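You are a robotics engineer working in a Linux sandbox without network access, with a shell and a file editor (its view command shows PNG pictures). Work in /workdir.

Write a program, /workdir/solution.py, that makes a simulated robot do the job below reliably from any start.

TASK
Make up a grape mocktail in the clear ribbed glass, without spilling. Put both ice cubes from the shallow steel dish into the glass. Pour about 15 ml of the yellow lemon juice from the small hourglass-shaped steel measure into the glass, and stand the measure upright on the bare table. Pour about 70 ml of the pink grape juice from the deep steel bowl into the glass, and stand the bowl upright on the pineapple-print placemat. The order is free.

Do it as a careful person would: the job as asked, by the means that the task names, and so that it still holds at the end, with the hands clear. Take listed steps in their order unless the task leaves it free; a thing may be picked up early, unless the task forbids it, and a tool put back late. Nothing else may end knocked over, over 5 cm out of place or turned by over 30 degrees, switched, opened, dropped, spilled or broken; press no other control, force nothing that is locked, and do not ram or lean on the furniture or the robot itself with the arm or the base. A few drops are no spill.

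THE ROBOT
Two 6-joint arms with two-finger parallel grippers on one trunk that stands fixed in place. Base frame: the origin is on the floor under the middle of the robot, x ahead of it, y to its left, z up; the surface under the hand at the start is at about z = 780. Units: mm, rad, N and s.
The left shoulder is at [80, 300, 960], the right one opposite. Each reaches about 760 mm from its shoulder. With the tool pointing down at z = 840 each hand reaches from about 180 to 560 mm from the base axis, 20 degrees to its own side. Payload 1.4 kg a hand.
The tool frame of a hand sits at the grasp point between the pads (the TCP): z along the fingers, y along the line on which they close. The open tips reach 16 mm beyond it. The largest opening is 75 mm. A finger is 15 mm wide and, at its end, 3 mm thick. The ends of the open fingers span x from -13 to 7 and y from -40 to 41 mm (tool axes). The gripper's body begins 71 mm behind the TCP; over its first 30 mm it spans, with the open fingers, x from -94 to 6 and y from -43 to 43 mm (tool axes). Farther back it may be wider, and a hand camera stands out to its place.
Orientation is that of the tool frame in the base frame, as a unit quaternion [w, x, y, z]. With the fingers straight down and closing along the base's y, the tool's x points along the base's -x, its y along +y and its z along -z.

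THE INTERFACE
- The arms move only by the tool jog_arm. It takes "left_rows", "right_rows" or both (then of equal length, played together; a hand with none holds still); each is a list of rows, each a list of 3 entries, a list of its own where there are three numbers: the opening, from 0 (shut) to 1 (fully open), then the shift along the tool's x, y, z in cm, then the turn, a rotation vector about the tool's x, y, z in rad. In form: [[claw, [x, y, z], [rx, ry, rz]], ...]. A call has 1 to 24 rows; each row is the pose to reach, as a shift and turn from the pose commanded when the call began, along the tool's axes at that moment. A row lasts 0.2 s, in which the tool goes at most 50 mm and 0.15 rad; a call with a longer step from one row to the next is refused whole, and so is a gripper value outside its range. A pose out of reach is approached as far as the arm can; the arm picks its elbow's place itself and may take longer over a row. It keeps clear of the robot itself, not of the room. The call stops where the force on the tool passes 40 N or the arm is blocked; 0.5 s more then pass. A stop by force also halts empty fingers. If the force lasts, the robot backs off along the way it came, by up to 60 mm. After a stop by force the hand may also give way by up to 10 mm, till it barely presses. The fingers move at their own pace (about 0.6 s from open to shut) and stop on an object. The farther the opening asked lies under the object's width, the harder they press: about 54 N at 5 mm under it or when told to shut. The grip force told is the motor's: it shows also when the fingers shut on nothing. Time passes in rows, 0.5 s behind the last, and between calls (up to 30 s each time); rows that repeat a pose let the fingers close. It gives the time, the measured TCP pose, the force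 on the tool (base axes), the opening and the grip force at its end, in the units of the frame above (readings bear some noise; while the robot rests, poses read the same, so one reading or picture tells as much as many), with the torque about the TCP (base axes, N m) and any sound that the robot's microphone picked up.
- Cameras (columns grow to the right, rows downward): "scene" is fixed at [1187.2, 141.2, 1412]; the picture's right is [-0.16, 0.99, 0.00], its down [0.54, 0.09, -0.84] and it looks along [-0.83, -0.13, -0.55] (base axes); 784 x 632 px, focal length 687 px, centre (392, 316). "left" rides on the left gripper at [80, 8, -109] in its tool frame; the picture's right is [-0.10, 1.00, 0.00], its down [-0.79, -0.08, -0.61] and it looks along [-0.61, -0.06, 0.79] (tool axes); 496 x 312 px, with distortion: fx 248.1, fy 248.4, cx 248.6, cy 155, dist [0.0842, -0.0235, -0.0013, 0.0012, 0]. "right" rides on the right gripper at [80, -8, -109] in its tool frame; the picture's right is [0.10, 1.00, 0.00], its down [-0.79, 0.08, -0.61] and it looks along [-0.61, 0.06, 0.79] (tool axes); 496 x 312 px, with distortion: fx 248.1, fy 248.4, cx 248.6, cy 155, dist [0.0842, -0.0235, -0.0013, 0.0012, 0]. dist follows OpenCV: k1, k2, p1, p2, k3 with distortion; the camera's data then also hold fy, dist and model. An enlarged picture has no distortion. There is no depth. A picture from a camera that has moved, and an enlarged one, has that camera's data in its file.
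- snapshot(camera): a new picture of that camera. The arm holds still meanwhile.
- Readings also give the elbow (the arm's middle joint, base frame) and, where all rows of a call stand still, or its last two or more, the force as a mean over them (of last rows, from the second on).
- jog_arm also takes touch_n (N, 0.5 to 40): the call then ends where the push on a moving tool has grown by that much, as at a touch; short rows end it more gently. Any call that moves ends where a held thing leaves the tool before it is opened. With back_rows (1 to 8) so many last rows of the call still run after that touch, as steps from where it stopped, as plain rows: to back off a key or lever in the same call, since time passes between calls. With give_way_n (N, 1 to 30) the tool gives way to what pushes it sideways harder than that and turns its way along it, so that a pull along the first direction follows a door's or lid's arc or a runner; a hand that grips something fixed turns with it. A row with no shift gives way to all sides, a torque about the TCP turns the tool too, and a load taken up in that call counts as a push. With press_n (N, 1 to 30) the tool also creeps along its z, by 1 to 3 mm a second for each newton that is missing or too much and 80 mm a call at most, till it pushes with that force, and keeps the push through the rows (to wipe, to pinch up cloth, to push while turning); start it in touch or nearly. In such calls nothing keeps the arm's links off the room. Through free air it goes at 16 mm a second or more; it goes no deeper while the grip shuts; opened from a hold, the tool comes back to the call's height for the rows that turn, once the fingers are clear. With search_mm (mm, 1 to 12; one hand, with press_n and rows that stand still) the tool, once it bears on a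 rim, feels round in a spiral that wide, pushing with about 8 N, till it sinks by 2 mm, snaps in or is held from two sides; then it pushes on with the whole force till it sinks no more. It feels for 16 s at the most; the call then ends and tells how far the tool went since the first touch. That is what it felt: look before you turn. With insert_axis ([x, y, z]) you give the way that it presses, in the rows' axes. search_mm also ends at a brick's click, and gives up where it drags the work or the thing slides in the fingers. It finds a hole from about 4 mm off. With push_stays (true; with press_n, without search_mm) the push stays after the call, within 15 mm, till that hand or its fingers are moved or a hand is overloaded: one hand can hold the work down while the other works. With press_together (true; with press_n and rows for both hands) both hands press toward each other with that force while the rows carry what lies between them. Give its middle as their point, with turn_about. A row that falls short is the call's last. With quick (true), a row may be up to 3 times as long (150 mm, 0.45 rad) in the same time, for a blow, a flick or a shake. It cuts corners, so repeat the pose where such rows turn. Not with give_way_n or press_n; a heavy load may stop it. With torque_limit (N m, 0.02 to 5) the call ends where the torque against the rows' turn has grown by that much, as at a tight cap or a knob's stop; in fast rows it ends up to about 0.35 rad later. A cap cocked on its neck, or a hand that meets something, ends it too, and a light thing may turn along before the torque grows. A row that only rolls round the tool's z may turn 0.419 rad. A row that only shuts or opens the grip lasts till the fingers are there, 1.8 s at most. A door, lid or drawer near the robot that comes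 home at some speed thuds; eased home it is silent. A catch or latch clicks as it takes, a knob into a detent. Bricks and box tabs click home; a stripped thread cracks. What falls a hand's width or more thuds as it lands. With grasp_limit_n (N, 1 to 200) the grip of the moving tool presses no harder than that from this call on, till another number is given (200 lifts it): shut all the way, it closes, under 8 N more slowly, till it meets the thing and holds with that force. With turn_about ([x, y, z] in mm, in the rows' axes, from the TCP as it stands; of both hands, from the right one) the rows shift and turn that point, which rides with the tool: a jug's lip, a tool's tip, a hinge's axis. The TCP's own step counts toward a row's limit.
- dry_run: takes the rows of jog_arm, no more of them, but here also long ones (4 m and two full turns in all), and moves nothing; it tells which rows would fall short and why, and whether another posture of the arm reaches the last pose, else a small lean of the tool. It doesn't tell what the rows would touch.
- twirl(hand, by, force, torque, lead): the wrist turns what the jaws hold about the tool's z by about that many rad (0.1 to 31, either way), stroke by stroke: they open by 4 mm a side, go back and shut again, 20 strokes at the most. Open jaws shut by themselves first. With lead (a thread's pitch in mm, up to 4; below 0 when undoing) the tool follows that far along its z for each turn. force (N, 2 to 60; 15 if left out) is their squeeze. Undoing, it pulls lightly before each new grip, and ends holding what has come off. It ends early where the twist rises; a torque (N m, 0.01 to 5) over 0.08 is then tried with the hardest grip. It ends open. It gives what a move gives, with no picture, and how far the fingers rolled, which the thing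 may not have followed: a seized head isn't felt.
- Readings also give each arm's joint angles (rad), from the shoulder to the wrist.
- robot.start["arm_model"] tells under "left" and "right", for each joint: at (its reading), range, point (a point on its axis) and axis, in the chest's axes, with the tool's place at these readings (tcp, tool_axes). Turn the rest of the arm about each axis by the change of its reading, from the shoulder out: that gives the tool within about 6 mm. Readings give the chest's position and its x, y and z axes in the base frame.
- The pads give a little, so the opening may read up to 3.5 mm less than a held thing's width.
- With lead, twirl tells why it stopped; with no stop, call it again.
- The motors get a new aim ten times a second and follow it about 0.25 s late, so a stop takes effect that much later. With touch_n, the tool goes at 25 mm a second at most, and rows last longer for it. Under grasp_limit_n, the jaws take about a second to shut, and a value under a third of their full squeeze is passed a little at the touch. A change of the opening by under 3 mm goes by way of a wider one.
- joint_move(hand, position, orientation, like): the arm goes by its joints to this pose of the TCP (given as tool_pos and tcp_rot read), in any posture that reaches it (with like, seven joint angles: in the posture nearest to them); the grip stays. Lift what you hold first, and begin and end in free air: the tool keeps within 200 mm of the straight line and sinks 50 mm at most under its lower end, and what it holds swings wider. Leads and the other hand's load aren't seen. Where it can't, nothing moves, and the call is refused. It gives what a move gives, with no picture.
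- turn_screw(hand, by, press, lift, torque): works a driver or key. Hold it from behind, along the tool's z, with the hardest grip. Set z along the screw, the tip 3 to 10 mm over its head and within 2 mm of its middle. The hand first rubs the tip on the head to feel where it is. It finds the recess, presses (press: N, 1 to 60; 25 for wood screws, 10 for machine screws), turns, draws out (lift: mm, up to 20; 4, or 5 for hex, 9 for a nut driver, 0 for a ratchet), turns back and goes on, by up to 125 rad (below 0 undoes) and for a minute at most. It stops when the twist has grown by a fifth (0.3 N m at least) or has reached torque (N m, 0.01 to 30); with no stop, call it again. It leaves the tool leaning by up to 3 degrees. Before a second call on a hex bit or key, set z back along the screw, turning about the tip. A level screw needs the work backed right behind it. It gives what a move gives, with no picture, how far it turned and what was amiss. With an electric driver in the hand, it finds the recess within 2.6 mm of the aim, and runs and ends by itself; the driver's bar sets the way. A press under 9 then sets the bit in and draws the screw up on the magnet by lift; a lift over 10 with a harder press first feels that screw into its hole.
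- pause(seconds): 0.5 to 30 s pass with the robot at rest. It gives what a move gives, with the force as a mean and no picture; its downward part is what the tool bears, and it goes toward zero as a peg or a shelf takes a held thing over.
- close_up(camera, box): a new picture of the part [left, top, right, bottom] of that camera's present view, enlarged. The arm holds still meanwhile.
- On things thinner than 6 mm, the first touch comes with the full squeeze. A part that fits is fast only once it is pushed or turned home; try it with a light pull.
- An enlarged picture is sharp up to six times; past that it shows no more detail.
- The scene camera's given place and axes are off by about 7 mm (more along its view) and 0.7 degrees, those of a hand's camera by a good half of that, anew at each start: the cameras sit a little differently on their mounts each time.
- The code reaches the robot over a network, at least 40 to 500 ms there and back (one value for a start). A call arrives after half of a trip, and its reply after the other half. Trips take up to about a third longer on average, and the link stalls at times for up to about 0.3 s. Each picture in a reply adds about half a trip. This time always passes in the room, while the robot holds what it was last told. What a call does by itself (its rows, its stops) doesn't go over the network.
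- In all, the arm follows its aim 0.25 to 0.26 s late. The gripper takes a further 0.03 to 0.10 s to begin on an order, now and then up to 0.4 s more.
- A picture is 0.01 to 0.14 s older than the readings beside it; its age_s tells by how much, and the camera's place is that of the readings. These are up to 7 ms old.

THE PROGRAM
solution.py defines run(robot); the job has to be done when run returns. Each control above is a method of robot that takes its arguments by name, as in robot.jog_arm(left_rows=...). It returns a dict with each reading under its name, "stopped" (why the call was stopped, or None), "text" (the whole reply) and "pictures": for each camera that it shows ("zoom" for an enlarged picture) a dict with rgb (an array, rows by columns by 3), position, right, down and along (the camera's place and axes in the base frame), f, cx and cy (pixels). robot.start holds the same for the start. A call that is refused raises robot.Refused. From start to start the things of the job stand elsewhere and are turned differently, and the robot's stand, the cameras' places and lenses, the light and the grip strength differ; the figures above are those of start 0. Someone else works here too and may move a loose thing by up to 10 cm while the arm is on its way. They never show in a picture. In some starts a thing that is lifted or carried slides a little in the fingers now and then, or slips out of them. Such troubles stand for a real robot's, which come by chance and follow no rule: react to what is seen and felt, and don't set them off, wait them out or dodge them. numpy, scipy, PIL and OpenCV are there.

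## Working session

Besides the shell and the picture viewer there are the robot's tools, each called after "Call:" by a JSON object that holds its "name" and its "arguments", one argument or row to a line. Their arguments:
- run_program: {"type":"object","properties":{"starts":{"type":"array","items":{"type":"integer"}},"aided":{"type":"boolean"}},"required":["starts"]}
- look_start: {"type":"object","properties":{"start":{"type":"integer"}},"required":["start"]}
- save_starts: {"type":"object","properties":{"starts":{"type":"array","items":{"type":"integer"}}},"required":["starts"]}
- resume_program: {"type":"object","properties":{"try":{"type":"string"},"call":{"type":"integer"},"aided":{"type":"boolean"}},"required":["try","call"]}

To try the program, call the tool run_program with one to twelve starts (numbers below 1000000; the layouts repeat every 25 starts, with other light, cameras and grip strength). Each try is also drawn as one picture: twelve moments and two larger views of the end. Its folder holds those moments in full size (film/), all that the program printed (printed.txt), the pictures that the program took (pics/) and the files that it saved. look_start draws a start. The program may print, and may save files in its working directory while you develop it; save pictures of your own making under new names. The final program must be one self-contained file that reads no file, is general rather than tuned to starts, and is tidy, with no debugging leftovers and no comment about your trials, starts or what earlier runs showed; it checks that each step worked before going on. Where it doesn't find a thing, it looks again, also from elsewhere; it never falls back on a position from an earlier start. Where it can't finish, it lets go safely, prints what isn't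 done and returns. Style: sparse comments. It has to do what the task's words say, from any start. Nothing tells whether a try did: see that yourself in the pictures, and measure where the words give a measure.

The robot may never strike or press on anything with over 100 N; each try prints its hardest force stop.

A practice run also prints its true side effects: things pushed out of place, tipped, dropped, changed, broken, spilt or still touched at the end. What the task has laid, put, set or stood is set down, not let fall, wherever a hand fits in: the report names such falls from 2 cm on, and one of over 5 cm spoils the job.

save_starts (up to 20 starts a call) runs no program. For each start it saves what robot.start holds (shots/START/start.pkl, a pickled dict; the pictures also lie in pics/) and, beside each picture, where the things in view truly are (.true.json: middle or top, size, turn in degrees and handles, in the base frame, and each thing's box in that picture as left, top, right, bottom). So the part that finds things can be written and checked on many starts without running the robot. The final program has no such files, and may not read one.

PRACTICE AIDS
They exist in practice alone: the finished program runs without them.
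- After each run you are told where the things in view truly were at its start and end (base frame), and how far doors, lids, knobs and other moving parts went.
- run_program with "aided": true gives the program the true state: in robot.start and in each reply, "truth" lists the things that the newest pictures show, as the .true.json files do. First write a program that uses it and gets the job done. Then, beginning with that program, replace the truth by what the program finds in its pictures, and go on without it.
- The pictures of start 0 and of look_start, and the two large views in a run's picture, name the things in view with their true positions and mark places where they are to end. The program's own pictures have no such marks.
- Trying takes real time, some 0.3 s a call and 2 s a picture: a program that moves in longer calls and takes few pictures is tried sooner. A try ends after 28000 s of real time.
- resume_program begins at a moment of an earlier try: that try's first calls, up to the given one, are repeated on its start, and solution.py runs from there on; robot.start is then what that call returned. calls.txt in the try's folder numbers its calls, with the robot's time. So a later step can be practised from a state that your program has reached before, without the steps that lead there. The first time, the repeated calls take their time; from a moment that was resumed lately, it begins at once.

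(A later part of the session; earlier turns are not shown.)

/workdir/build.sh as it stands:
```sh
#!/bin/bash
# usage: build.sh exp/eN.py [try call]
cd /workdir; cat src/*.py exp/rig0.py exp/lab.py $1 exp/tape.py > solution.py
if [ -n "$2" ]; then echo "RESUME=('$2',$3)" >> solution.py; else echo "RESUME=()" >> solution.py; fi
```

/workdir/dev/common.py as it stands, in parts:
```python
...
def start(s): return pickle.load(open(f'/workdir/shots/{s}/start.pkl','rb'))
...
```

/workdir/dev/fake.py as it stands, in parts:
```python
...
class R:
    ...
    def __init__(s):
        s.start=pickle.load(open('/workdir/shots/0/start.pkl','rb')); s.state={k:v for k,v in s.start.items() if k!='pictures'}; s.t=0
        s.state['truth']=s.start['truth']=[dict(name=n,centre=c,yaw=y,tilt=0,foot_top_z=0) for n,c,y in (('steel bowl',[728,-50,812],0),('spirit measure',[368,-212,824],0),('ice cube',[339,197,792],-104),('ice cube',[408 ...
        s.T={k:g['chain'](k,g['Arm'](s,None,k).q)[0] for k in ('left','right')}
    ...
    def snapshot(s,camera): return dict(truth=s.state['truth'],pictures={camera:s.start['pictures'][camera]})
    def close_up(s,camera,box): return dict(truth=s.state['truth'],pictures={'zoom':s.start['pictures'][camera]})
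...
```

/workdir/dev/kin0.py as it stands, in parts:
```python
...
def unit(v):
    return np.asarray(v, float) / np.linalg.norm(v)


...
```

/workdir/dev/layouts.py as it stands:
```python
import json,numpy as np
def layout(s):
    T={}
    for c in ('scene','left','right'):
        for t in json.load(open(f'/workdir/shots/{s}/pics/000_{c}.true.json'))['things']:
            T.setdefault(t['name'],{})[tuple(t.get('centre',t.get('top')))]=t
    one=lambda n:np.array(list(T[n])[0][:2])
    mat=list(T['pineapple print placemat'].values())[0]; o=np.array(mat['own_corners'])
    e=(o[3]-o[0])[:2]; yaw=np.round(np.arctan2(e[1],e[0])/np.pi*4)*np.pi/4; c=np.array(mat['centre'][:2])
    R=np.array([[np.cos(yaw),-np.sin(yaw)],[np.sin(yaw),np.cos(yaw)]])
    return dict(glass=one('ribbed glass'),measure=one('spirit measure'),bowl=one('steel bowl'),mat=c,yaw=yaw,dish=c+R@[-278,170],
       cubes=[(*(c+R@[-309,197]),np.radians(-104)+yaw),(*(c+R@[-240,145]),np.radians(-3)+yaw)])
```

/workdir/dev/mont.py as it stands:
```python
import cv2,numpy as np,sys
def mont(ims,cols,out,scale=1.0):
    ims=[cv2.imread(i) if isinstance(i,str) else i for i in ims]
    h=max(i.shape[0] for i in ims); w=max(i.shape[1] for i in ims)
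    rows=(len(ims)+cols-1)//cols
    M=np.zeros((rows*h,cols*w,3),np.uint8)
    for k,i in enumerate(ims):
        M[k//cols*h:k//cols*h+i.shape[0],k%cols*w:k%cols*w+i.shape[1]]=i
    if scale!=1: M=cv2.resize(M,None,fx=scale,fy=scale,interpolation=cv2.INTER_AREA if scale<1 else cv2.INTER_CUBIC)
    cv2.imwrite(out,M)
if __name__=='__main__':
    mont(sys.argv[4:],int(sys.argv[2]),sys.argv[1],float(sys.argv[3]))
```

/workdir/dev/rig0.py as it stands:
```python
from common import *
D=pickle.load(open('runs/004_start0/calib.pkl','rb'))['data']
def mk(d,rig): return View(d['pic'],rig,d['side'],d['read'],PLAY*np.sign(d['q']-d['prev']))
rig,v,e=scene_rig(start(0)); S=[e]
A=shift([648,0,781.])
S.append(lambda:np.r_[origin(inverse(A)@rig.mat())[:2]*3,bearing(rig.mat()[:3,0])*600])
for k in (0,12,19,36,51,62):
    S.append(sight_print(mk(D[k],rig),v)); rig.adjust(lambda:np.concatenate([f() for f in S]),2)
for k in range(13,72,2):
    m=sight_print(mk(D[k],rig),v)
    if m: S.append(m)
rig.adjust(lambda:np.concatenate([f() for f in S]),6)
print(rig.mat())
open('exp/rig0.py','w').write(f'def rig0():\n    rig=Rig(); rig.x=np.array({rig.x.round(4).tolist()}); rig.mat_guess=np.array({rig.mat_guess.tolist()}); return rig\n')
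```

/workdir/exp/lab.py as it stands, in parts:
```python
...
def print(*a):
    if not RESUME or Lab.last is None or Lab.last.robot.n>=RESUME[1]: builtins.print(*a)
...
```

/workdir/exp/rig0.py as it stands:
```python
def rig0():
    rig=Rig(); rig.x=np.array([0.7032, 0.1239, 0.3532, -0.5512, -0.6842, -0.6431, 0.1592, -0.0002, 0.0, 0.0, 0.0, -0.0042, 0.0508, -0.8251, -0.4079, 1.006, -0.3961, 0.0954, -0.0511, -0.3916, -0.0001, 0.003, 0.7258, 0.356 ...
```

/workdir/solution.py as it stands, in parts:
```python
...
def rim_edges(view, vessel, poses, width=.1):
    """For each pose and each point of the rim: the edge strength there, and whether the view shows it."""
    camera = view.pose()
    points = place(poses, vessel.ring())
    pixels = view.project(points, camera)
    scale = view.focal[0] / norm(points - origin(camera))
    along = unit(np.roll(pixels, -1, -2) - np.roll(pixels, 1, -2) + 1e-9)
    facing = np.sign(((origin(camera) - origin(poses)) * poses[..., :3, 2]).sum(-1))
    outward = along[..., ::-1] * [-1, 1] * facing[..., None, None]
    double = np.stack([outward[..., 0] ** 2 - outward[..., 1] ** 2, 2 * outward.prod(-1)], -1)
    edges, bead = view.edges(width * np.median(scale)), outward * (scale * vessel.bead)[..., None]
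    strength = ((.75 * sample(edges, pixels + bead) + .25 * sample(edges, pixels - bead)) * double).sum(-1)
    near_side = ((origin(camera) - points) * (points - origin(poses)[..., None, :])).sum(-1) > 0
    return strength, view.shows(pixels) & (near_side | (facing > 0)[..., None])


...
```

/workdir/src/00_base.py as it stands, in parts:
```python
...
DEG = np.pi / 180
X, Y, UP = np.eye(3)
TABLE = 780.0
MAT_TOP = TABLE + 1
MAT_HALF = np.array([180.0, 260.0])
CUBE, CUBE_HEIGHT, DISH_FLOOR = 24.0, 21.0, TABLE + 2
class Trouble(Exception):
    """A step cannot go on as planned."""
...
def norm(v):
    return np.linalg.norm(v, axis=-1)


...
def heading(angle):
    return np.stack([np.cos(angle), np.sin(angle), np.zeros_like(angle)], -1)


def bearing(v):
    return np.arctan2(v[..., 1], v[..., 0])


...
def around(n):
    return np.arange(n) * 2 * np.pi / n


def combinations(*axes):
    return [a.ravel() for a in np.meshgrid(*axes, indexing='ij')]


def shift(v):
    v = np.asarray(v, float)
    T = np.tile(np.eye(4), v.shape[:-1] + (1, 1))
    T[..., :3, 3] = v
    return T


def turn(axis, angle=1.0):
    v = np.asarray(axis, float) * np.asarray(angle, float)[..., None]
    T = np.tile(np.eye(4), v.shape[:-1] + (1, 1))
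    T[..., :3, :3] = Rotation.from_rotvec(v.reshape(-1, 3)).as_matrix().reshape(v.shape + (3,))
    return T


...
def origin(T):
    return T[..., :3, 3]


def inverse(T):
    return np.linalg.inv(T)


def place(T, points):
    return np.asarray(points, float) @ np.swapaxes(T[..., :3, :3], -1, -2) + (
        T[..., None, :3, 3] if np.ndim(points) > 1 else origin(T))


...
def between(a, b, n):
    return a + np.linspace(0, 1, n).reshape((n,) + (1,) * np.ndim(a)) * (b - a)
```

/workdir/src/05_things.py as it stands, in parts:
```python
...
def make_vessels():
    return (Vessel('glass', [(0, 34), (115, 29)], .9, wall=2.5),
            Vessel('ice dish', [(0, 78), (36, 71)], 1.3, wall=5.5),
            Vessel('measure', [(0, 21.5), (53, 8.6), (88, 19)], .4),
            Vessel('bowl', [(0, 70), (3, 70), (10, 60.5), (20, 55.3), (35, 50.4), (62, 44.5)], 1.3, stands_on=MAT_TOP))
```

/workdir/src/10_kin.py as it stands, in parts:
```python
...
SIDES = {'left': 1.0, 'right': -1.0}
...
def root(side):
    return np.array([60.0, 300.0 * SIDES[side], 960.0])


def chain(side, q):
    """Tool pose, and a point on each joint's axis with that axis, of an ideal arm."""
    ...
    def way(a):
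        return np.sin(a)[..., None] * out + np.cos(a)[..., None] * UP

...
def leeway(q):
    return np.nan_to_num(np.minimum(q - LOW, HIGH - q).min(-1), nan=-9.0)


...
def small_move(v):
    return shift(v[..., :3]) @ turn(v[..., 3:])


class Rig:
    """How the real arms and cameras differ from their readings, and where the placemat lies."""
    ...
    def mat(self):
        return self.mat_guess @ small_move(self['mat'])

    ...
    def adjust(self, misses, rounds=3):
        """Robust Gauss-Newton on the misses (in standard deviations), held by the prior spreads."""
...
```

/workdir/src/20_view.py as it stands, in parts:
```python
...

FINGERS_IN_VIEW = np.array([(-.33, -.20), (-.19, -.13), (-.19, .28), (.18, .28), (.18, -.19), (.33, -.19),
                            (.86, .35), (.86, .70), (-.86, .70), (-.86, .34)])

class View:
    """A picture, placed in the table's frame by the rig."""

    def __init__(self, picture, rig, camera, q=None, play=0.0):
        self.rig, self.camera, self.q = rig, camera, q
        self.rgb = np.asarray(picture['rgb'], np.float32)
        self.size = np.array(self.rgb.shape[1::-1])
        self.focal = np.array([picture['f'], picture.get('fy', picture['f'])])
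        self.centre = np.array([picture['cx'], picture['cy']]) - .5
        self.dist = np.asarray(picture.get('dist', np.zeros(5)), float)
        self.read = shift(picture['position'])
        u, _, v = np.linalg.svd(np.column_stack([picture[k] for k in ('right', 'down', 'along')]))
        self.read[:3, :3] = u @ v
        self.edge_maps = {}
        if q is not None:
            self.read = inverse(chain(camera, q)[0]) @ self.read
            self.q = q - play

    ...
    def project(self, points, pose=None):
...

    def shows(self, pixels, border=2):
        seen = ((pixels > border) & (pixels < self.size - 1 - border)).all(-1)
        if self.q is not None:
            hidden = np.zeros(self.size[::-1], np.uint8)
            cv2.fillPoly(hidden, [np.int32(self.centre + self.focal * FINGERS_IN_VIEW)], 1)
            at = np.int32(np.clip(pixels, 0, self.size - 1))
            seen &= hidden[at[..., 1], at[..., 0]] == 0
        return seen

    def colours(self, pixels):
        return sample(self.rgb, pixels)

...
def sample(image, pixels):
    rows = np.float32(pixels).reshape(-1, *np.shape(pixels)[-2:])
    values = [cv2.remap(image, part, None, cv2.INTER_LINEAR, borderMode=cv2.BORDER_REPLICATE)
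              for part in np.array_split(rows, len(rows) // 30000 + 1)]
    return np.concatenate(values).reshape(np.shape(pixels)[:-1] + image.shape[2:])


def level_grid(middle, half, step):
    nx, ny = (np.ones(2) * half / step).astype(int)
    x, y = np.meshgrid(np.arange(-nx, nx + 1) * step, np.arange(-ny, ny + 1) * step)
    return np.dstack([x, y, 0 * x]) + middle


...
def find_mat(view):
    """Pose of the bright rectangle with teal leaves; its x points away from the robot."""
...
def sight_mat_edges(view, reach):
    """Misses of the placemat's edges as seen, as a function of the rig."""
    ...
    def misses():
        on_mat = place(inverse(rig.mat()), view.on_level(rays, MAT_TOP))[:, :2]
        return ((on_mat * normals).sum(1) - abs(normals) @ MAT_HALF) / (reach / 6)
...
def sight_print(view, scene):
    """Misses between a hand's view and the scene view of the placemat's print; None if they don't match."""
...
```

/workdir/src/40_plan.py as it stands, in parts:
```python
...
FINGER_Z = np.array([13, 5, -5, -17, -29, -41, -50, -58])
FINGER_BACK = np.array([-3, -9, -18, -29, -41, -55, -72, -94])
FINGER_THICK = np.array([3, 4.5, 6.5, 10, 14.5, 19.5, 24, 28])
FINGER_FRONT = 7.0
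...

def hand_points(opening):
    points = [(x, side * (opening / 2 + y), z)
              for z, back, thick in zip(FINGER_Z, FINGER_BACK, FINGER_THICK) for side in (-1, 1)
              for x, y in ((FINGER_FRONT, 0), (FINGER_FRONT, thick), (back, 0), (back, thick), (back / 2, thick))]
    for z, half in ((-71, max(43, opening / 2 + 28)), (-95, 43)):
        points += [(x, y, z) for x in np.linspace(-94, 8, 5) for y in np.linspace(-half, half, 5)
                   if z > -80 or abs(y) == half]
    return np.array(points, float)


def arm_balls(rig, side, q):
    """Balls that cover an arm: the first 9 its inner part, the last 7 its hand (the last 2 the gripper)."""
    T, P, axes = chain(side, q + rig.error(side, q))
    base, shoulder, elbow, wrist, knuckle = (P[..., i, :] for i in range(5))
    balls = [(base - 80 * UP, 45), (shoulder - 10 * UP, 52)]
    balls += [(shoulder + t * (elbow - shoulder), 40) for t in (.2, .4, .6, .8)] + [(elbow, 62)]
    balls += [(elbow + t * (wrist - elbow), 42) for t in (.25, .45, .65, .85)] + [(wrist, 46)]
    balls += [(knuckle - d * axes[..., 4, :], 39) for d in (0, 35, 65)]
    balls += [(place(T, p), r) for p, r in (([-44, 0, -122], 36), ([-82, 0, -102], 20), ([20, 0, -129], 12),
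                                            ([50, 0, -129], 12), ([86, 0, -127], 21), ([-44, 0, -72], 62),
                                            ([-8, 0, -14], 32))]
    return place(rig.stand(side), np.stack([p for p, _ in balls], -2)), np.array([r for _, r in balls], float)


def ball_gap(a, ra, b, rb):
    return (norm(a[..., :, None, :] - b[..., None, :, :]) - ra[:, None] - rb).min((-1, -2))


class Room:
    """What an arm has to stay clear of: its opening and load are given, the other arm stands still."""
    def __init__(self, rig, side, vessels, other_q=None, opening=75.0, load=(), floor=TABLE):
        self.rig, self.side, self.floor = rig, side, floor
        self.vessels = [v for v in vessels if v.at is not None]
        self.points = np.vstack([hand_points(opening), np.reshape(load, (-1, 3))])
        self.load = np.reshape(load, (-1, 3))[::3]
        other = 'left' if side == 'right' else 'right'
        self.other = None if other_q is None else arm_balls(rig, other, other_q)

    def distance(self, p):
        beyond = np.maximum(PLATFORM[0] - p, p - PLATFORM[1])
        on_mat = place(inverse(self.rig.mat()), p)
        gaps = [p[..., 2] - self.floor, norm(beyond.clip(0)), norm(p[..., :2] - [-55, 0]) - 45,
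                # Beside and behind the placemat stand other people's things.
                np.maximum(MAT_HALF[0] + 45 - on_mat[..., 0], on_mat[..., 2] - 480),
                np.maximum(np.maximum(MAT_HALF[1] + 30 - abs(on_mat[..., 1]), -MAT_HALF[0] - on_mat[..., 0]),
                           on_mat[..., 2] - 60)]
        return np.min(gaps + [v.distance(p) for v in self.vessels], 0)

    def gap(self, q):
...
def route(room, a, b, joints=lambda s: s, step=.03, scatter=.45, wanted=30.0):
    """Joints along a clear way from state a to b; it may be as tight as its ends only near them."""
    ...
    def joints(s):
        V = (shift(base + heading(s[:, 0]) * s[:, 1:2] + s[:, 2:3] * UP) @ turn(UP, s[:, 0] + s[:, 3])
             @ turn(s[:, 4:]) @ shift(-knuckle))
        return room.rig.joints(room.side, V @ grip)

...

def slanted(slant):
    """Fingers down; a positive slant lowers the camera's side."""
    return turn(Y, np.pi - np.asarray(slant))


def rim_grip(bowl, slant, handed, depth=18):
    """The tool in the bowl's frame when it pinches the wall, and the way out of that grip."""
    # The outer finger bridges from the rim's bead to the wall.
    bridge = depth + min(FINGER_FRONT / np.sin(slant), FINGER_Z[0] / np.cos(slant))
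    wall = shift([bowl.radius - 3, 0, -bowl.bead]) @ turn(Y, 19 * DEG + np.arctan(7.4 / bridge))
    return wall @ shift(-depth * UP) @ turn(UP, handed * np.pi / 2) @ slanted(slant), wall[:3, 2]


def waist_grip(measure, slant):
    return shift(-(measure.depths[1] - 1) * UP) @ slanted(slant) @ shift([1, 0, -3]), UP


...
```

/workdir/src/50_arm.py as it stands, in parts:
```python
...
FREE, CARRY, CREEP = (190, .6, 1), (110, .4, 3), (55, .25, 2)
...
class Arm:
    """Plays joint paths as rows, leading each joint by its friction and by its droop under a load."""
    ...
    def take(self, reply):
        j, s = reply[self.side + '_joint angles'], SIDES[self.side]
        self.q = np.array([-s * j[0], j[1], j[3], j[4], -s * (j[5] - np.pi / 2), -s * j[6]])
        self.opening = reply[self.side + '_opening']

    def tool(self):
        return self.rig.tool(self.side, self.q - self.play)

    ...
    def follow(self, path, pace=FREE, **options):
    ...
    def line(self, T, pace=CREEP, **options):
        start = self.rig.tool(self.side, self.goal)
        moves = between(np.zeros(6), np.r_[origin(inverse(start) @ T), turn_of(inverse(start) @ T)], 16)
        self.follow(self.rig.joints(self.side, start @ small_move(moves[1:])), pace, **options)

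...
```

```bash
cd /workdir && cat > dev/t12.py <<'E'
from common import *
rig=Rig(); rig.mat_guess=shift([898,0,MAT_TOP]); V=glass,dish,measure,bowl=make_vessels()
def reach(v,G,way,op,lift,rs):
    o=[]
    for r in rs:
        v.at=np.array([60+r,-300,v.top]); A=around(144)
        P=shift(v.at)@turn(UP,A[:,None])@shift(np.array([0*way,lift*way,40*UP]))@G
        Q=rig.joints('right',P); sp=np.where(Room(rig,'right',[],None,op).gap(Q).min(-1)>4,leeway(Q).min(-1),-1); o.append(f'{r}:{sp.max():.2f}')
    return ' '.join(o)
for sl in (-55,-48,-40,-33,-27): print('waist',sl,reach(measure,*waist_grip(measure,sl*DEG),64,80,range(180,560,25)))
for sl in (0,20,40): print('top',sl,reach(measure,shift(-4*UP)@slanted(sl*DEG),UP,64,50,range(380,760,30)))
for sl,de in ((25,22),(40,20),(50,19),(57,17),(63,15),(68,14)): print('rim',sl,reach(bowl,*rim_grip(bowl,sl*DEG,1,de),30,50,range(540,860,20)))
for s in range(40):
    d=start(s)
    class R: start=d
    print(s,d['chest position'],[np.round(origin(chain(k,Arm(R,None,k).q)[0])-d[k+'_tool_pos'],1) for k in SIDES],d['left_tool_pos'],d['right_tool_pos']) if s%5==0 or s in(19,23,24) else 0
E
python3 dev/t12.py
```

```text
waist -55 180:-1.00 205:-1.00 230:-1.00 255:-1.00 280:-1.00 305:-1.00 330:-1.00 355:-1.00 380:-1.00 405:-1.00 430:-1.00 455:-1.00 480:-1.00 505:-1.00 530:-1.00 555:-1.00
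waist -48 180:0.38 205:0.55 230:0.60 255:0.64 280:0.67 305:0.67 330:0.67 355:0.65 380:0.64 405:0.61 430:0.58 455:0.55 480:0.50 505:0.43 530:0.41 555:0.32
waist -40 180:0.42 205:0.53 230:0.59 255:0.65 280:0.68 305:0.66 330:0.66 355:0.62 380:0.59 405:0.56 430:0.53 455:0.50 480:0.48 505:0.40 530:0.38 555:0.29
waist -33 180:0.45 205:0.53 230:0.58 255:0.63 280:0.65 305:0.64 330:0.62 355:0.60 380:0.58 405:0.55 430:0.51 455:0.46 480:0.45 505:0.38 530:0.32 555:0.24
waist -27 180:0.47 205:0.53 230:0.58 255:0.63 280:0.62 305:0.62 330:0.59 355:0.56 380:0.54 405:0.52 430:0.49 455:0.44 480:0.41 505:0.35 530:0.29 555:0.18
top 0 380:0.39 410:0.34 440:0.27 470:0.18 500:0.06 530:-1.00 560:-1.00 590:-1.00 620:-1.00 650:-1.00 680:-1.00 710:-1.00 740:-1.00
top 20 380:0.79 410:0.75 440:0.70 470:0.62 500:0.52 530:0.18 560:-1.00 590:-1.00 620:-1.00 650:-1.00 680:-1.00 710:-1.00 740:-1.00
top 40 380:0.95 410:1.02 440:1.11 470:1.19 500:1.19 530:1.04 560:0.83 590:0.58 620:0.19 650:-1.00 680:-1.00 710:-1.00 740:-1.00
rim 25 540:1.27 560:1.24 580:1.16 600:1.08 620:0.98 640:0.87 660:0.72 680:0.53 700:-1.00 720:-1.00 740:-1.00 760:-1.00 780:-1.00 800:-1.00 820:-1.00 840:-1.00
rim 40 540:1.18 560:1.23 580:1.29 600:1.24 620:1.17 640:1.07 660:0.94 680:0.79 700:-1.00 720:-1.00 740:-1.00 760:-1.00 780:-1.00 800:-1.00 820:-1.00 840:-1.00
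rim 50 540:1.09 560:1.11 580:1.16 600:1.19 620:1.19 640:1.19 660:1.08 680:0.91 700:-1.00 720:-1.00 740:-1.00 760:-1.00 780:-1.00 800:-1.00 820:-1.00 840:-1.00
rim 57 540:0.95 560:1.00 580:1.02 600:1.07 620:1.10 640:1.09 660:1.10 680:0.84 700:-1.00 720:-1.00 740:-1.00 760:-1.00 780:-1.00 800:-1.00 820:-1.00 840:-1.00
rim 63 540:0.84 560:0.89 580:0.92 600:0.96 620:0.99 640:1.02 660:0.97 680:0.78 700:-1.00 720:-1.00 740:-1.00 760:-1.00 780:-1.00 800:-1.00 820:-1.00 840:-1.00
rim 68 540:0.77 560:0.80 580:0.84 600:0.87 620:0.92 640:0.95 660:0.86 680:0.69 700:-1.00 720:-1.00 740:-1.00 760:-1.00 780:-1.00 800:-1.00 820:-1.00 840:-1.00
0 [-0.0, 0.2, 960.0] [array([0.1, 0. , 0.2]), array([ 0.4, -0.3, -0.3])] [397.4, 300.4, 885.6] [397.0, -297.4, 884.6]
5 [-0.1, 0.2, 959.9] [array([0.4, 0.4, 0.2]), array([ 0.2,  0.3, -0. ])] [397.3, 298.4, 885.3] [399.1, -300.8, 883.9]
10 [0.1, 0.1, 960.1] [array([-0. , -0. , -0.4]), array([0.2, 0. , 0.1])] [396.9, 302.8, 884.9] [307.9, -299.7, 883.4]
15 [0.0, 0.1, 960.0] [array([-0.1, -0.2, -0. ]), array([-0.1, -0. ,  0. ])] [397.6, 300.3, 885.7] [398.5, -300.4, 884.3]
19 [-0.1, -0.1, 959.9] [array([ 0.4, -0.2,  0.1]), array([-0.3, -0.1, -0.2])] [396.4, 299.6, 887.7] [308.4, -300.0, 884.0]
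20 [-0.1, 0.0, 960.0] [array([ 0.3, -0.2,  0.1]), array([ 0.4, -0.2, -0. ])] [396.7, 302.3, 884.9] [397.2, -299.4, 884.4]
23 [-0.1, 0.1, 960.0] [array([-0.2, -0.4, -0.4]), array([ 0.2,  0.3, -0.2])] [289.6, 572.4, 889.3] [397.7, -301.9, 884.6]
24 [0.0, -0.1, 960.0] [array([0.2, 0.2, 0.1]), array([-0. ,  0. , -0.2])] [398.4, 302.9, 886.0] [307.1, -302.7, 884.6]
25 [-0.2, 0.1, 959.9] [array([ 0.4, -0.1,  0.3]), array([ 0.6, -0.5,  0.2])] [397.3, 300.5, 885.2] [396.8, -297.8, 884.1]
30 [0.0, 0.1, 959.9] [array([0.1, 0.1, 0.2]), array([0.5, 0.2, 0.1])] [397.4, 301.7, 884.7] [398.9, -302.3, 884.1]
35 [0.2, -0.1, 960.0] [array([-0.4, -0.1, -0. ]), array([0.3, 0.2, 0.2])] [397.3, 297.8, 885.3] [309.5, -299.7, 885.3]
```

```bash
cd /workdir && sed -i 's/MAT_HALF\[1\] + 30 - abs/MAT_HALF[1] + 110 - abs/' src/40_plan.py && python3 - <<'E'
s=open('dev/t12.py').read()
s=s.replace("[898,0,MAT_TOP]","[898,-200,MAT_TOP]").replace("range(540,860,20)","range(660,860,15)").replace("(68,14))","(68,14),(73,13))")
s=s[:s.index("for s in range(40)")]
s='\n'.join(l for l in s.split('\n') if "'waist'" not in l and "'top'" not in l)
s+='''
print(sorted(round(min(norm(layout(s)['bowl']-root(k)[:2]) for k in SIDES)) for s in range(25)))
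print(sorted(round(norm(layout(s)['bowl'])) for s in range(25)))
'''
open('dev/t12.py','w').write(s)
E
python3 dev/t12.py
```

```text
rim 25 660:0.72 675:0.58 690:0.41 705:0.16 720:-1.00 735:-1.00 750:-1.00 765:-1.00 780:-1.00 795:-1.00 810:-1.00 825:-1.00 840:-1.00 855:-1.00
rim 40 660:0.94 675:0.83 690:0.70 705:0.56 720:0.38 735:0.11 750:-1.00 765:-1.00 780:-1.00 795:-1.00 810:-1.00 825:-1.00 840:-1.00 855:-1.00
rim 50 660:1.08 675:0.97 690:0.86 705:0.74 720:0.60 735:0.44 750:0.21 765:-1.00 780:-1.00 795:-1.00 810:-1.00 825:-1.00 840:-1.00 855:-1.00
rim 57 660:1.10 675:1.07 690:0.97 705:0.86 720:0.73 735:0.59 750:0.42 765:0.18 780:-1.00 795:-1.00 810:-1.00 825:-1.00 840:-1.00 855:-1.00
rim 63 660:1.01 675:1.01 690:1.04 705:0.94 720:0.82 735:0.69 750:0.54 765:0.36 780:0.06 795:-1.00 810:-1.00 825:-1.00 840:-1.00 855:-1.00
rim 68 660:0.93 675:0.94 690:0.94 705:0.98 720:0.87 735:0.74 750:0.61 765:0.44 780:0.20 795:-1.00 810:-1.00 825:-1.00 840:-1.00 855:-1.00
rim 73 660:-1.00 675:-1.00 690:-1.00 705:-1.00 720:-1.00 735:-1.00 750:-1.00 765:-1.00 780:-1.00 795:-1.00 810:-1.00 825:-1.00 840:-1.00 855:-1.00
[549, 592, 598, 604, 621, 630, 637, 639, 640, 641, 643, 668, 679, 684, 694, 695, 696, 713, 713, 730, 734, 735, 739, 744, 761]
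[627, 643, 648, 649, 655, 655, 658, 694, 697, 701, 702, 706, 715, 724, 729, 730, 736, 736, 749, 752, 754, 758, 769, 782, 799]
```

```bash
cd /workdir && python3 - <<'E'
s=open('src/20_view.py').read()
a=s.index("FINGERS_IN_VIEW = "); b=s.index("class View")
s=s[:a]+s[b:]
a=s.index("    def shows(self"); b=s.index("    def colours")
s=s[:a]+'''    def cover(self, bodies):
        """Masks what convex bodies, each given as points, hide."""
        self.hidden = np.zeros(self.size[::-1], np.uint8)
        pose = self.pose()
        for points in bodies:
            points = points[(points - origin(pose)) @ pose[:3, 2] > 15]
            if len(points) > 2:
                cv2.fillConvexPoly(self.hidden, cv2.convexHull(np.int32(self.project(points, pose))), 1)
        self.hidden = cv2.dilate(self.hidden, np.ones((5, 5), np.uint8))
        return self

    def shows(self, pixels, border=2):
        at = np.int32(np.clip(pixels, 0, self.size - 1))
        inside = ((pixels > border) & (pixels < self.size - 1 - border)).all(-1)
        return inside & (self.hidden[at[..., 1], at[..., 0]] == 0)

    def share_shown(self, points):
        return self.shows(self.project(points)).mean()

    def frame(self, points, most=4.5):
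        """A box for an enlarged picture of the points."""
        pixels = self.project(points).clip(0, self.size)
        low, high = pixels.min(0), pixels.max(0)
        extent = self.size * np.clip(((high - low) / self.size).max(), 1 / most, 1)
        corner = np.clip((low + high - extent) / 2, 0, self.size - extent)
        return [int(v) for v in (*corner, *(corner + extent))]

'''+s[b:]
s=s.replace("        self.edge_maps = {}\n","        self.hidden = np.zeros(self.size[::-1], np.uint8)\n        self.edge_maps = {}\n")
open('src/20_view.py','w').write(s)

s=open('src/40_plan.py').read()
a=s.index("def hand_points"); b=s.index("def arm_balls")
s=s[:a]+'''def hand_parts(opening):
    """Points on the two fingers and on the gripper's body, in the tool's frame."""
    fingers = [[(x, side * (opening / 2 + y), z) for z, back, thick in zip(FINGER_Z, FINGER_BACK, FINGER_THICK)
                for x, y in ((FINGER_FRONT, 0), (FINGER_FRONT, thick), (back, 0), (back, thick), (back / 2, thick))]
               for side in (-1, 1)]
    body = [(x, y, z) for z, half in ((-71, max(43, opening / 2 + 28)), (-95, 43))
            for x in np.linspace(-94, 8, 5) for y in np.linspace(-half, half, 5) if z > -80 or abs(y) == half]
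    return [np.array(part, float) for part in (*fingers, body)]


'''+s[b:]
s=s.replace("np.vstack([hand_points(opening), np.reshape","np.vstack([*hand_parts(opening), np.reshape")
s=s.replace('''def slanted(slant):''','''def viewpoints(room, lens, targets, lowest=38 * DEG, count=4000):
    """Clear postures whose camera has a target in the free part of its picture, and the camera's poses."""
    rng = np.random.default_rng(0)

    def some(low, high):
        return rng.uniform(low, high, count)

    target = targets[rng.integers(0, len(targets), count)]
    cameras = (shift(target) @ turn(UP, some(0, 2 * np.pi)) @ turn(Y, np.pi / 2 + some(lowest, 87 * DEG))
               @ shift(np.outer(some(240, 440), -UP)) @ turn(UP, some(0, 2 * np.pi))
               @ turn(X, some(-23 * DEG, -17 * DEG)) @ turn(Y, some(-25 * DEG, 25 * DEG)))
    q = room.rig.joints(room.side, cameras @ inverse(lens.read))
    good = leeway(q) > .12
    good[good] = room.gap(q[good]) > 35
    q, cameras, target = q[good], cameras[good], target[good]
    sight = np.swapaxes(between(target, origin(cameras), 12), 0, 1), np.linspace(45, 0, 12)
    balls, radii = arm_balls(room.rig, room.side, q)
    good = np.minimum(ball_gap(*sight, balls[:, :12], radii[:12]), ball_gap(*sight, *room.other) + 45) > 0
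    return q[good], cameras[good]


def slanted(slant):''')
open('src/40_plan.py','w').write(s)
E
cat > src/30_find.py <<'E'
# Finding things by their edges

def doubled(normals):
    """Unit normals as vectors at twice their angle, for which an edge's sign doesn't matter."""
    return np.stack([normals[..., 0] ** 2 - normals[..., 1] ** 2, 2 * normals[..., 0] * normals[..., 1]], -1)


def outline_spots(views, outlines, middle, half, step, count, allowed):
    """The places on a level where the edges best fit one of the outlines (points, normals), and which one."""
    grid = level_grid(middle, half, step)
    field, cover = 0, 0
    for view in views:
        pixels = view.project(grid)
        edges = sample(view.edges(.5 * step * view.focal[0] / norm(middle - origin(view.pose()))), pixels)
        normals = heading(bearing(edges) / 2)[..., :2]
        normals = np.dstack([(np.gradient(pixels, axis=axis) * normals).sum(-1) for axis in (1, 0)])
        shown = view.shows(pixels)
        field, cover = field + doubled(unit(normals + 1e-9)) * (norm(edges) * shown)[..., None], cover + shown
    field = np.float32(field / np.sqrt(np.maximum(cover, 1))[..., None])
    scores = []
    for points, normals in outlines:
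        reach = int(abs(points).max() / step) + 1
        kernel = np.zeros((2 * reach + 1, 2 * reach + 1, 2), np.float32)
        np.add.at(kernel, tuple(np.int32(np.round(points[:, 1::-1] / step) + reach).T), doubled(normals))
        scores.append(sum(cv2.filter2D(field[..., c], -1, kernel[..., c], borderType=cv2.BORDER_CONSTANT)
                          for c in (0, 1)))
    score = np.max(scores, 0) * allowed(grid)
    tops = np.argwhere((score == maximum_filter(score, reach + 1)) & (score > 0))
    tops = sorted(map(tuple, tops), key=lambda top: -score[top])[:count]
    return [(grid[top], np.argmax([s[top] for s in scores])) for top in tops]


def rim_edges(view, vessel, poses, width=.1):
    """For each pose and each point of the rim: the edge strength there, and whether the view shows it."""
    camera = view.pose()
    points = place(poses, vessel.ring())
    pixels = view.project(points, camera)
    scale = view.focal[0] / norm(points - origin(camera))
    along = unit(np.roll(pixels, -1, -2) - np.roll(pixels, 1, -2) + 1e-9)
    facing = (unit(origin(camera) - origin(poses)) * poses[..., :3, 2]).sum(-1)[..., None]
    outward = along[..., ::-1] * [-1, 1] * np.sign(facing)[..., None]
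    edges, bead = view.edges(width * np.median(scale)), outward * (scale * vessel.bead)[..., None]
    strength = ((.7 * sample(edges, pixels + bead) + .3 * sample(edges, pixels - bead)) * doubled(outward)).sum(-1)
    near_side = ((origin(camera) - points) * (points - origin(poses)[..., None, :])).sum(-1) > 0
    return strength, view.shows(pixels) & (near_side | (facing > .1))


def box_edges(view, poses, width=.1):
    """Like rim_edges, for an ice cube; its creases count less than its outline."""
    first, a, b, along = combinations(np.arange(3), [-1, 1], [-1, 1], np.linspace(-.7, .7, 6))
    axes = np.eye(3)
    faces = a[:, None] * axes[(first + 1) % 3], b[:, None] * axes[(first + 2) % 3]
    points = (sum(faces) + along[:, None] * axes[first]) * (np.array([CUBE, CUBE, CUBE_HEIGHT]) / 2 - .6)
    points -= CUBE_HEIGHT / 2 * UP
    camera = view.pose()
    eye = place(inverse(poses), origin(camera))[..., None, :]
    facing = sum(((eye - points) * face).sum(-1) > 0 for face in faces)
    pixels = view.project(place(poses, points), camera)
    onward = unit(view.project(place(poses, points + axes[first]), camera) - pixels + 1e-9)
    edges = view.edges(width * view.focal[0] / np.median(norm(eye)))
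    length = norm(np.cross(unit(eye), axes[first]))
    return -(sample(edges, pixels) * doubled(onward)).sum(-1), np.take([0, 1, .3], facing) * length * view.shows(pixels)


def evidence(seen):
    return sum((strength * weight).mean(-1) for strength, weight in seen)


def support(strength, weight):
    return (strength * weight).sum(-1) / np.maximum(weight.sum(-1), 14)


def climb(score, count, widths, crowd=600):
    """Best parameters (each of spread 1) by a random search that narrows along with the edges' width."""
    rng = np.random.default_rng(0)
    x = rng.normal(size=(4 * crowd, count)) * rng.uniform(.1, 1.3, (4 * crowd, 1))
    for width in widths:
        best = x[np.argsort(.003 * (x * x).sum(1) - score(x, width))[:crowd // 20]]
        a, b, c = best[rng.integers(0, len(best), (3, crowd))]
        x = np.vstack([best, a + (b - c) * rng.uniform(0, .8, (crowd, 1)) + rng.normal(size=a.shape) * width / 25])
    return best[0]


def fit_standing(views, vessel, spot):
    """The rim's middle near a spot, and how well each view bears it out."""
    def poses(x):
        return shift(spot + x @ [4 * X, 4 * Y])

    pose = poses(climb(lambda x, width: evidence(rim_edges(view, vessel, poses(x), width) for view in views),
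                       2, np.geomspace(.8, .2, 4), 200))
    return origin(pose), [support(*rim_edges(view, vessel, pose, .5)) for view in views]


def fit_held(views, vessel, tool, grip, spread):
    """The tool in the frame of the vessel that it holds, and how well each view bears that out."""
    def poses(x):
        return tool @ small_move(x * spread) @ inverse(grip)

    pose = poses(climb(lambda x, width: evidence(rim_edges(view, vessel, poses(x), width) for view in views),
                       6, np.geomspace(2.5, .1, 20), 800))
    return inverse(pose) @ tool, [support(*rim_edges(view, vessel, pose, .3)) for view in views]


def rim_spots(views, vessel, middle, half, allowed, count=6):
    ring = vessel.ring(240)
    spots = outline_spots(views, [(ring, heading(bearing(ring)))], np.r_[middle[:2], vessel.top], half, 1.5, count,
                          allowed)
    return [spot for spot, _ in spots]


def find_cubes(views, middle, half, allowed, count=8):
    """Likely cubes whose tops are level with the middle, the likeliest first, as (support, pose)."""
    yaws = np.arange(9) * 10 * DEG
    side, along = combinations(around(4), np.linspace(-9, 9, 19))
    squares = [((CUBE / 2 - .6) * heading(side + yaw) + along[:, None] * heading(side + yaw + np.pi / 2),
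                heading(side + yaw)) for yaw in yaws]
    found = []
    for spot, k in outline_spots(views, squares, middle, half, 1.0, count, allowed):
        def poses(x):
            return shift(spot + x[..., :2] @ [3 * X, 3 * Y]) @ turn(UP, yaws[k] + x[..., 2] * 8 * DEG)

        pose = poses(climb(lambda x, width: evidence(box_edges(view, poses(x), width) for view in views),
                           3, np.geomspace(1.2, .4, 5), 120))
        found.append((np.mean([support(*box_edges(view, pose, .6)) for view in views]), pose))
    found.sort(key=lambda cube: -cube[0])
    return [cube for i, cube in enumerate(found)
            if all(norm(origin(cube[1]) - origin(better[1])) > CUBE - 3 for better in found[:i])]


E
cat > src/60_body.py <<'E'
# The robot as a whole

HIGH_ENOUGH = TABLE + 120
BALL = unit(np.array([p for p in zip(*combinations(*[[-1.0, 0.0, 1.0]] * 3)) if any(p)]))


class Body:
    """Both arms and the three cameras."""

    def __init__(self, robot, vessels):
        self.robot, self.vessels, self.rig = robot, vessels, Rig()
        self.arms = {side: Arm(robot, self.rig, side) for side in SIDES}
        self.lenses = {camera: View(robot.start['pictures'][camera], self.rig, camera, *self.posture(camera))
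                       for camera in ('scene', *SIDES)}

    def posture(self, camera):
        return (self.arms[camera].q, self.arms[camera].play) if camera in SIDES else ()

    def other(self, arm):
        return next(a for a in self.arms.values() if a is not arm)

    def room(self, arm, without=None, **details):
        return Room(self.rig, arm.side, [v for v in self.vessels if v is not without], self.other(arm).q, **details)

    def go(self, arm, q, pace=FREE, **details):
        """To a posture, over the top of everything on the table if that can be done."""
        for floor in (HIGH_ENOUGH - 15, TABLE):
            path = route(self.room(arm, opening=max(arm.claw, arm.opening), floor=floor, **details), arm.goal, q)
            if path is not None:
                return arm.follow(path, pace)
        raise Trouble(f'the {arm.side} arm finds no clear way')

    def screens(self, camera):
        """The parts of the robot, as far as they can be in a camera's way."""
        for arm in self.arms.values():
            balls, radii = arm_balls(self.rig, arm.side, arm.q)
            yield from (balls[:, None] + radii[:, None, None] * BALL)[:12 if arm.side == camera else -2]
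            yield from (place(arm.tool(), part) for part in hand_parts(arm.opening))

    def lens(self, camera, screens=()):
        """What a camera would see now, without a new picture."""
        if camera in SIDES:
            self.lenses[camera].q = np.subtract(*self.posture(camera))
        return self.lenses[camera].cover([*self.screens(camera), *screens])

    def shoot(self, camera, points=None, screens=()):
        if points is None:
            picture = self.robot.snapshot(camera=camera)['pictures'][camera]
        else:
            picture = self.robot.close_up(camera=camera, box=self.lens(camera).frame(points))['pictures']['zoom']
        return View(picture, self.rig, camera, *self.posture(camera)).cover([*self.screens(camera), *screens])

    def park(self, arm):
        """Folds an arm up where it hides the least from the scene camera."""
        yaw, shape = combinations(np.linspace(-.2, 1.2, 8), np.arange(3))
        q = np.c_[yaw * SIDES[arm.side], np.array([[-.5, 1.9, 1.2, 0, 0], [-.6, 2.3, .9, 0, 0], [0, 1.7, 1, 0, 0]])[shape]]
        spots = [v.at for v in self.vessels if v.at is not None] + [origin(self.rig.mat())]
        sight = between(np.array(spots), origin(self.lenses['scene'].pose()), 40).swapaxes(0, 1)
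        balls, radii = arm_balls(self.rig, arm.side, q)
        hiding = (70 - ball_gap(sight[:, None], np.zeros(40), balls, radii)).clip(0, 100).sum(0)
        best = q[np.argmin(hiding + 20 * abs(yaw - .4) + 999 * (self.room(arm).gap(q) < 30))]
        if abs(best - arm.goal).max() > .01:
            self.go(arm, best)

    def calibrate(self):
        """Ties both arms to the scene camera through the placemat's print."""
        rig = self.rig
        for arm in self.arms.values():
            arm.line(shift(90 * UP) @ arm.tool(), FREE)
        rig.mat_guess = find_mat(self.lenses['scene'])
        for arm in self.arms.values():
            self.park(arm)
        scene = self.shoot('scene')
        rig.mat_guess = find_mat(scene)
        corners = np.c_[np.array([[1, 1], [1, -1], [-1, 1], [-1, -1]]) * (MAT_HALF + 25), np.zeros(4)]
        scene = self.shoot('scene', place(rig.mat(), corners))
        for reach in (20, 8, 5):
            sights = [sight_mat_edges(scene, reach)]
            rig.adjust(sights[0])
        for arm in self.arms.values():
            self.calibrate_arm(arm, scene, sights)
            self.park(arm)

    def calibrate_arm(self, arm, scene, sights, wanted=5):
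        rig, lens = self.rig, self.lens(arm.side)
        spots = place(rig.mat(), level_grid(0, MAT_HALF - 15, 32).reshape(-1, 3))
        spots = spots[scene.shows(scene.project(spots))]
        q, cameras = viewpoints(self.room(arm, floor=HIGH_ENOUGH), lens, spots)
        offsets = spots - origin(cameras)[:, None]
        filled = (lens.shows(lens.project(spots, cameras), 12) * -offsets[..., 2] / norm(offsets) ** 3).sum(1)
        q = q[filled >= min(np.percentile(filled, 70), 3e-4)]
        tried, found = [], 0
        for _ in range(wanted + 4):
            novelty = np.min([norm((q - earlier) * [1, 1, .7, 1.3, 1.6, 1]) for earlier in tried or [q.mean(0)]], 0)
            tried.append(q[np.argmax(novelty - .35 * abs(q - arm.goal).max(1))])
            self.go(arm, tried[-1])
            sight = sight_print(self.shoot(arm.side), scene)
            if sight is not None:
                sights.append(sight)
                rig.adjust(lambda: np.concatenate([misses() for misses in sights]))
                found += 1
            if found == wanted:
                return
        if found < 3:
            raise Trouble(f'the {arm.side} camera does not recognise the placemat')

    def look_from_elsewhere(self, arm, points, earlier=(), screens=(), lowest=38 * DEG):
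        """Moves a free hand to where its camera sees the points, from another side than the earlier views."""
        middle, lens = points.mean(0), self.lenses[arm.side]
        arm.claw = 75
        q, cameras = viewpoints(self.room(arm, floor=HIGH_ENOUGH), lens, middle[None], lowest)
        if not len(q):
            return False
        self.lens(arm.side).cover(place(arm.tool(), part) for part in hand_parts(75))
        ways = unit(origin(cameras) - middle)
        worth = 4 * lens.shows(lens.project(points, cameras), 8).mean(1) - .4 * abs(q - arm.goal).max(1)
        for view in earlier:
            worth += 3 * np.minimum(norm(ways - unit(origin(view.pose()) - middle)), .5)
        self.go(arm, q[worth.argmax()])
        return True


E
cat > exp/e7.py <<'E'
def run(robot):
    import time
    t0=time.time(); V=glass,dish,measure,bowl=make_vessels(); b=Body(robot,V); b.calibrate(); rig=b.rig
    print('calibrated',robot.n,robot.clock,time.time()-t0,t0)
    b.shoot('scene'); T={t['name']:t for t in robot.start['truth']+robot.truth}
    for v,n in zip(V,('ribbed glass','ice dish','spirit measure','steel bowl')):
        if n in T: v.at=np.r_[T[n]['centre'][:2],v.top]
    log=[]
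    for v in (dish,glass,measure,bowl):
        if v.at is None: print('no',v.name); continue
        ring=v.at+v.ring(); frame=v.at+v.ring()*(1+25/v.radius)
        views=[b.shoot('scene',frame)]; ns=[robot.n]
        arm=min(b.arms.values(),key=lambda a:norm(root(a.side)-v.at)); b.park(b.other(arm))
        for i in range(3 if v is dish else 1):
            if b.look_from_elsewhere(arm,ring,views,lowest=(58 if v is dish else 38)*DEG): views.append(b.shoot(arm.side,v.at+v.ring()*1.05 if v is dish else frame)); ns.append(robot.n)
        at,sup=fit_standing(views,v,v.at); print(v.name,at-v.at,np.round(sup,2),ns); log.append((v.name,ns,[w.q for w in views],[w.hidden for w in views]))
    pickle.dump((rig.x,rig.mat_guess,log),open('rig.pkl','wb'))
    print('end',robot.clock,time.time()-t0)
E
sed -i 's/hand_points(36)/np.vstack(hand_parts(36))/' dev/*.py; ./build.sh exp/e7.py; python3 dev/fake.py 2>&1 | tail -5
```

```text
no glass
measure [ -3.    -14.449   0.   ] [0.74 0.79] [33, 35]
bowl [ -3.993 -10.877   0.   ] [0.65 0.39] [36, 38]
end 63.300000000000004 11.630113363265991
sim time 63.300000000000004
```

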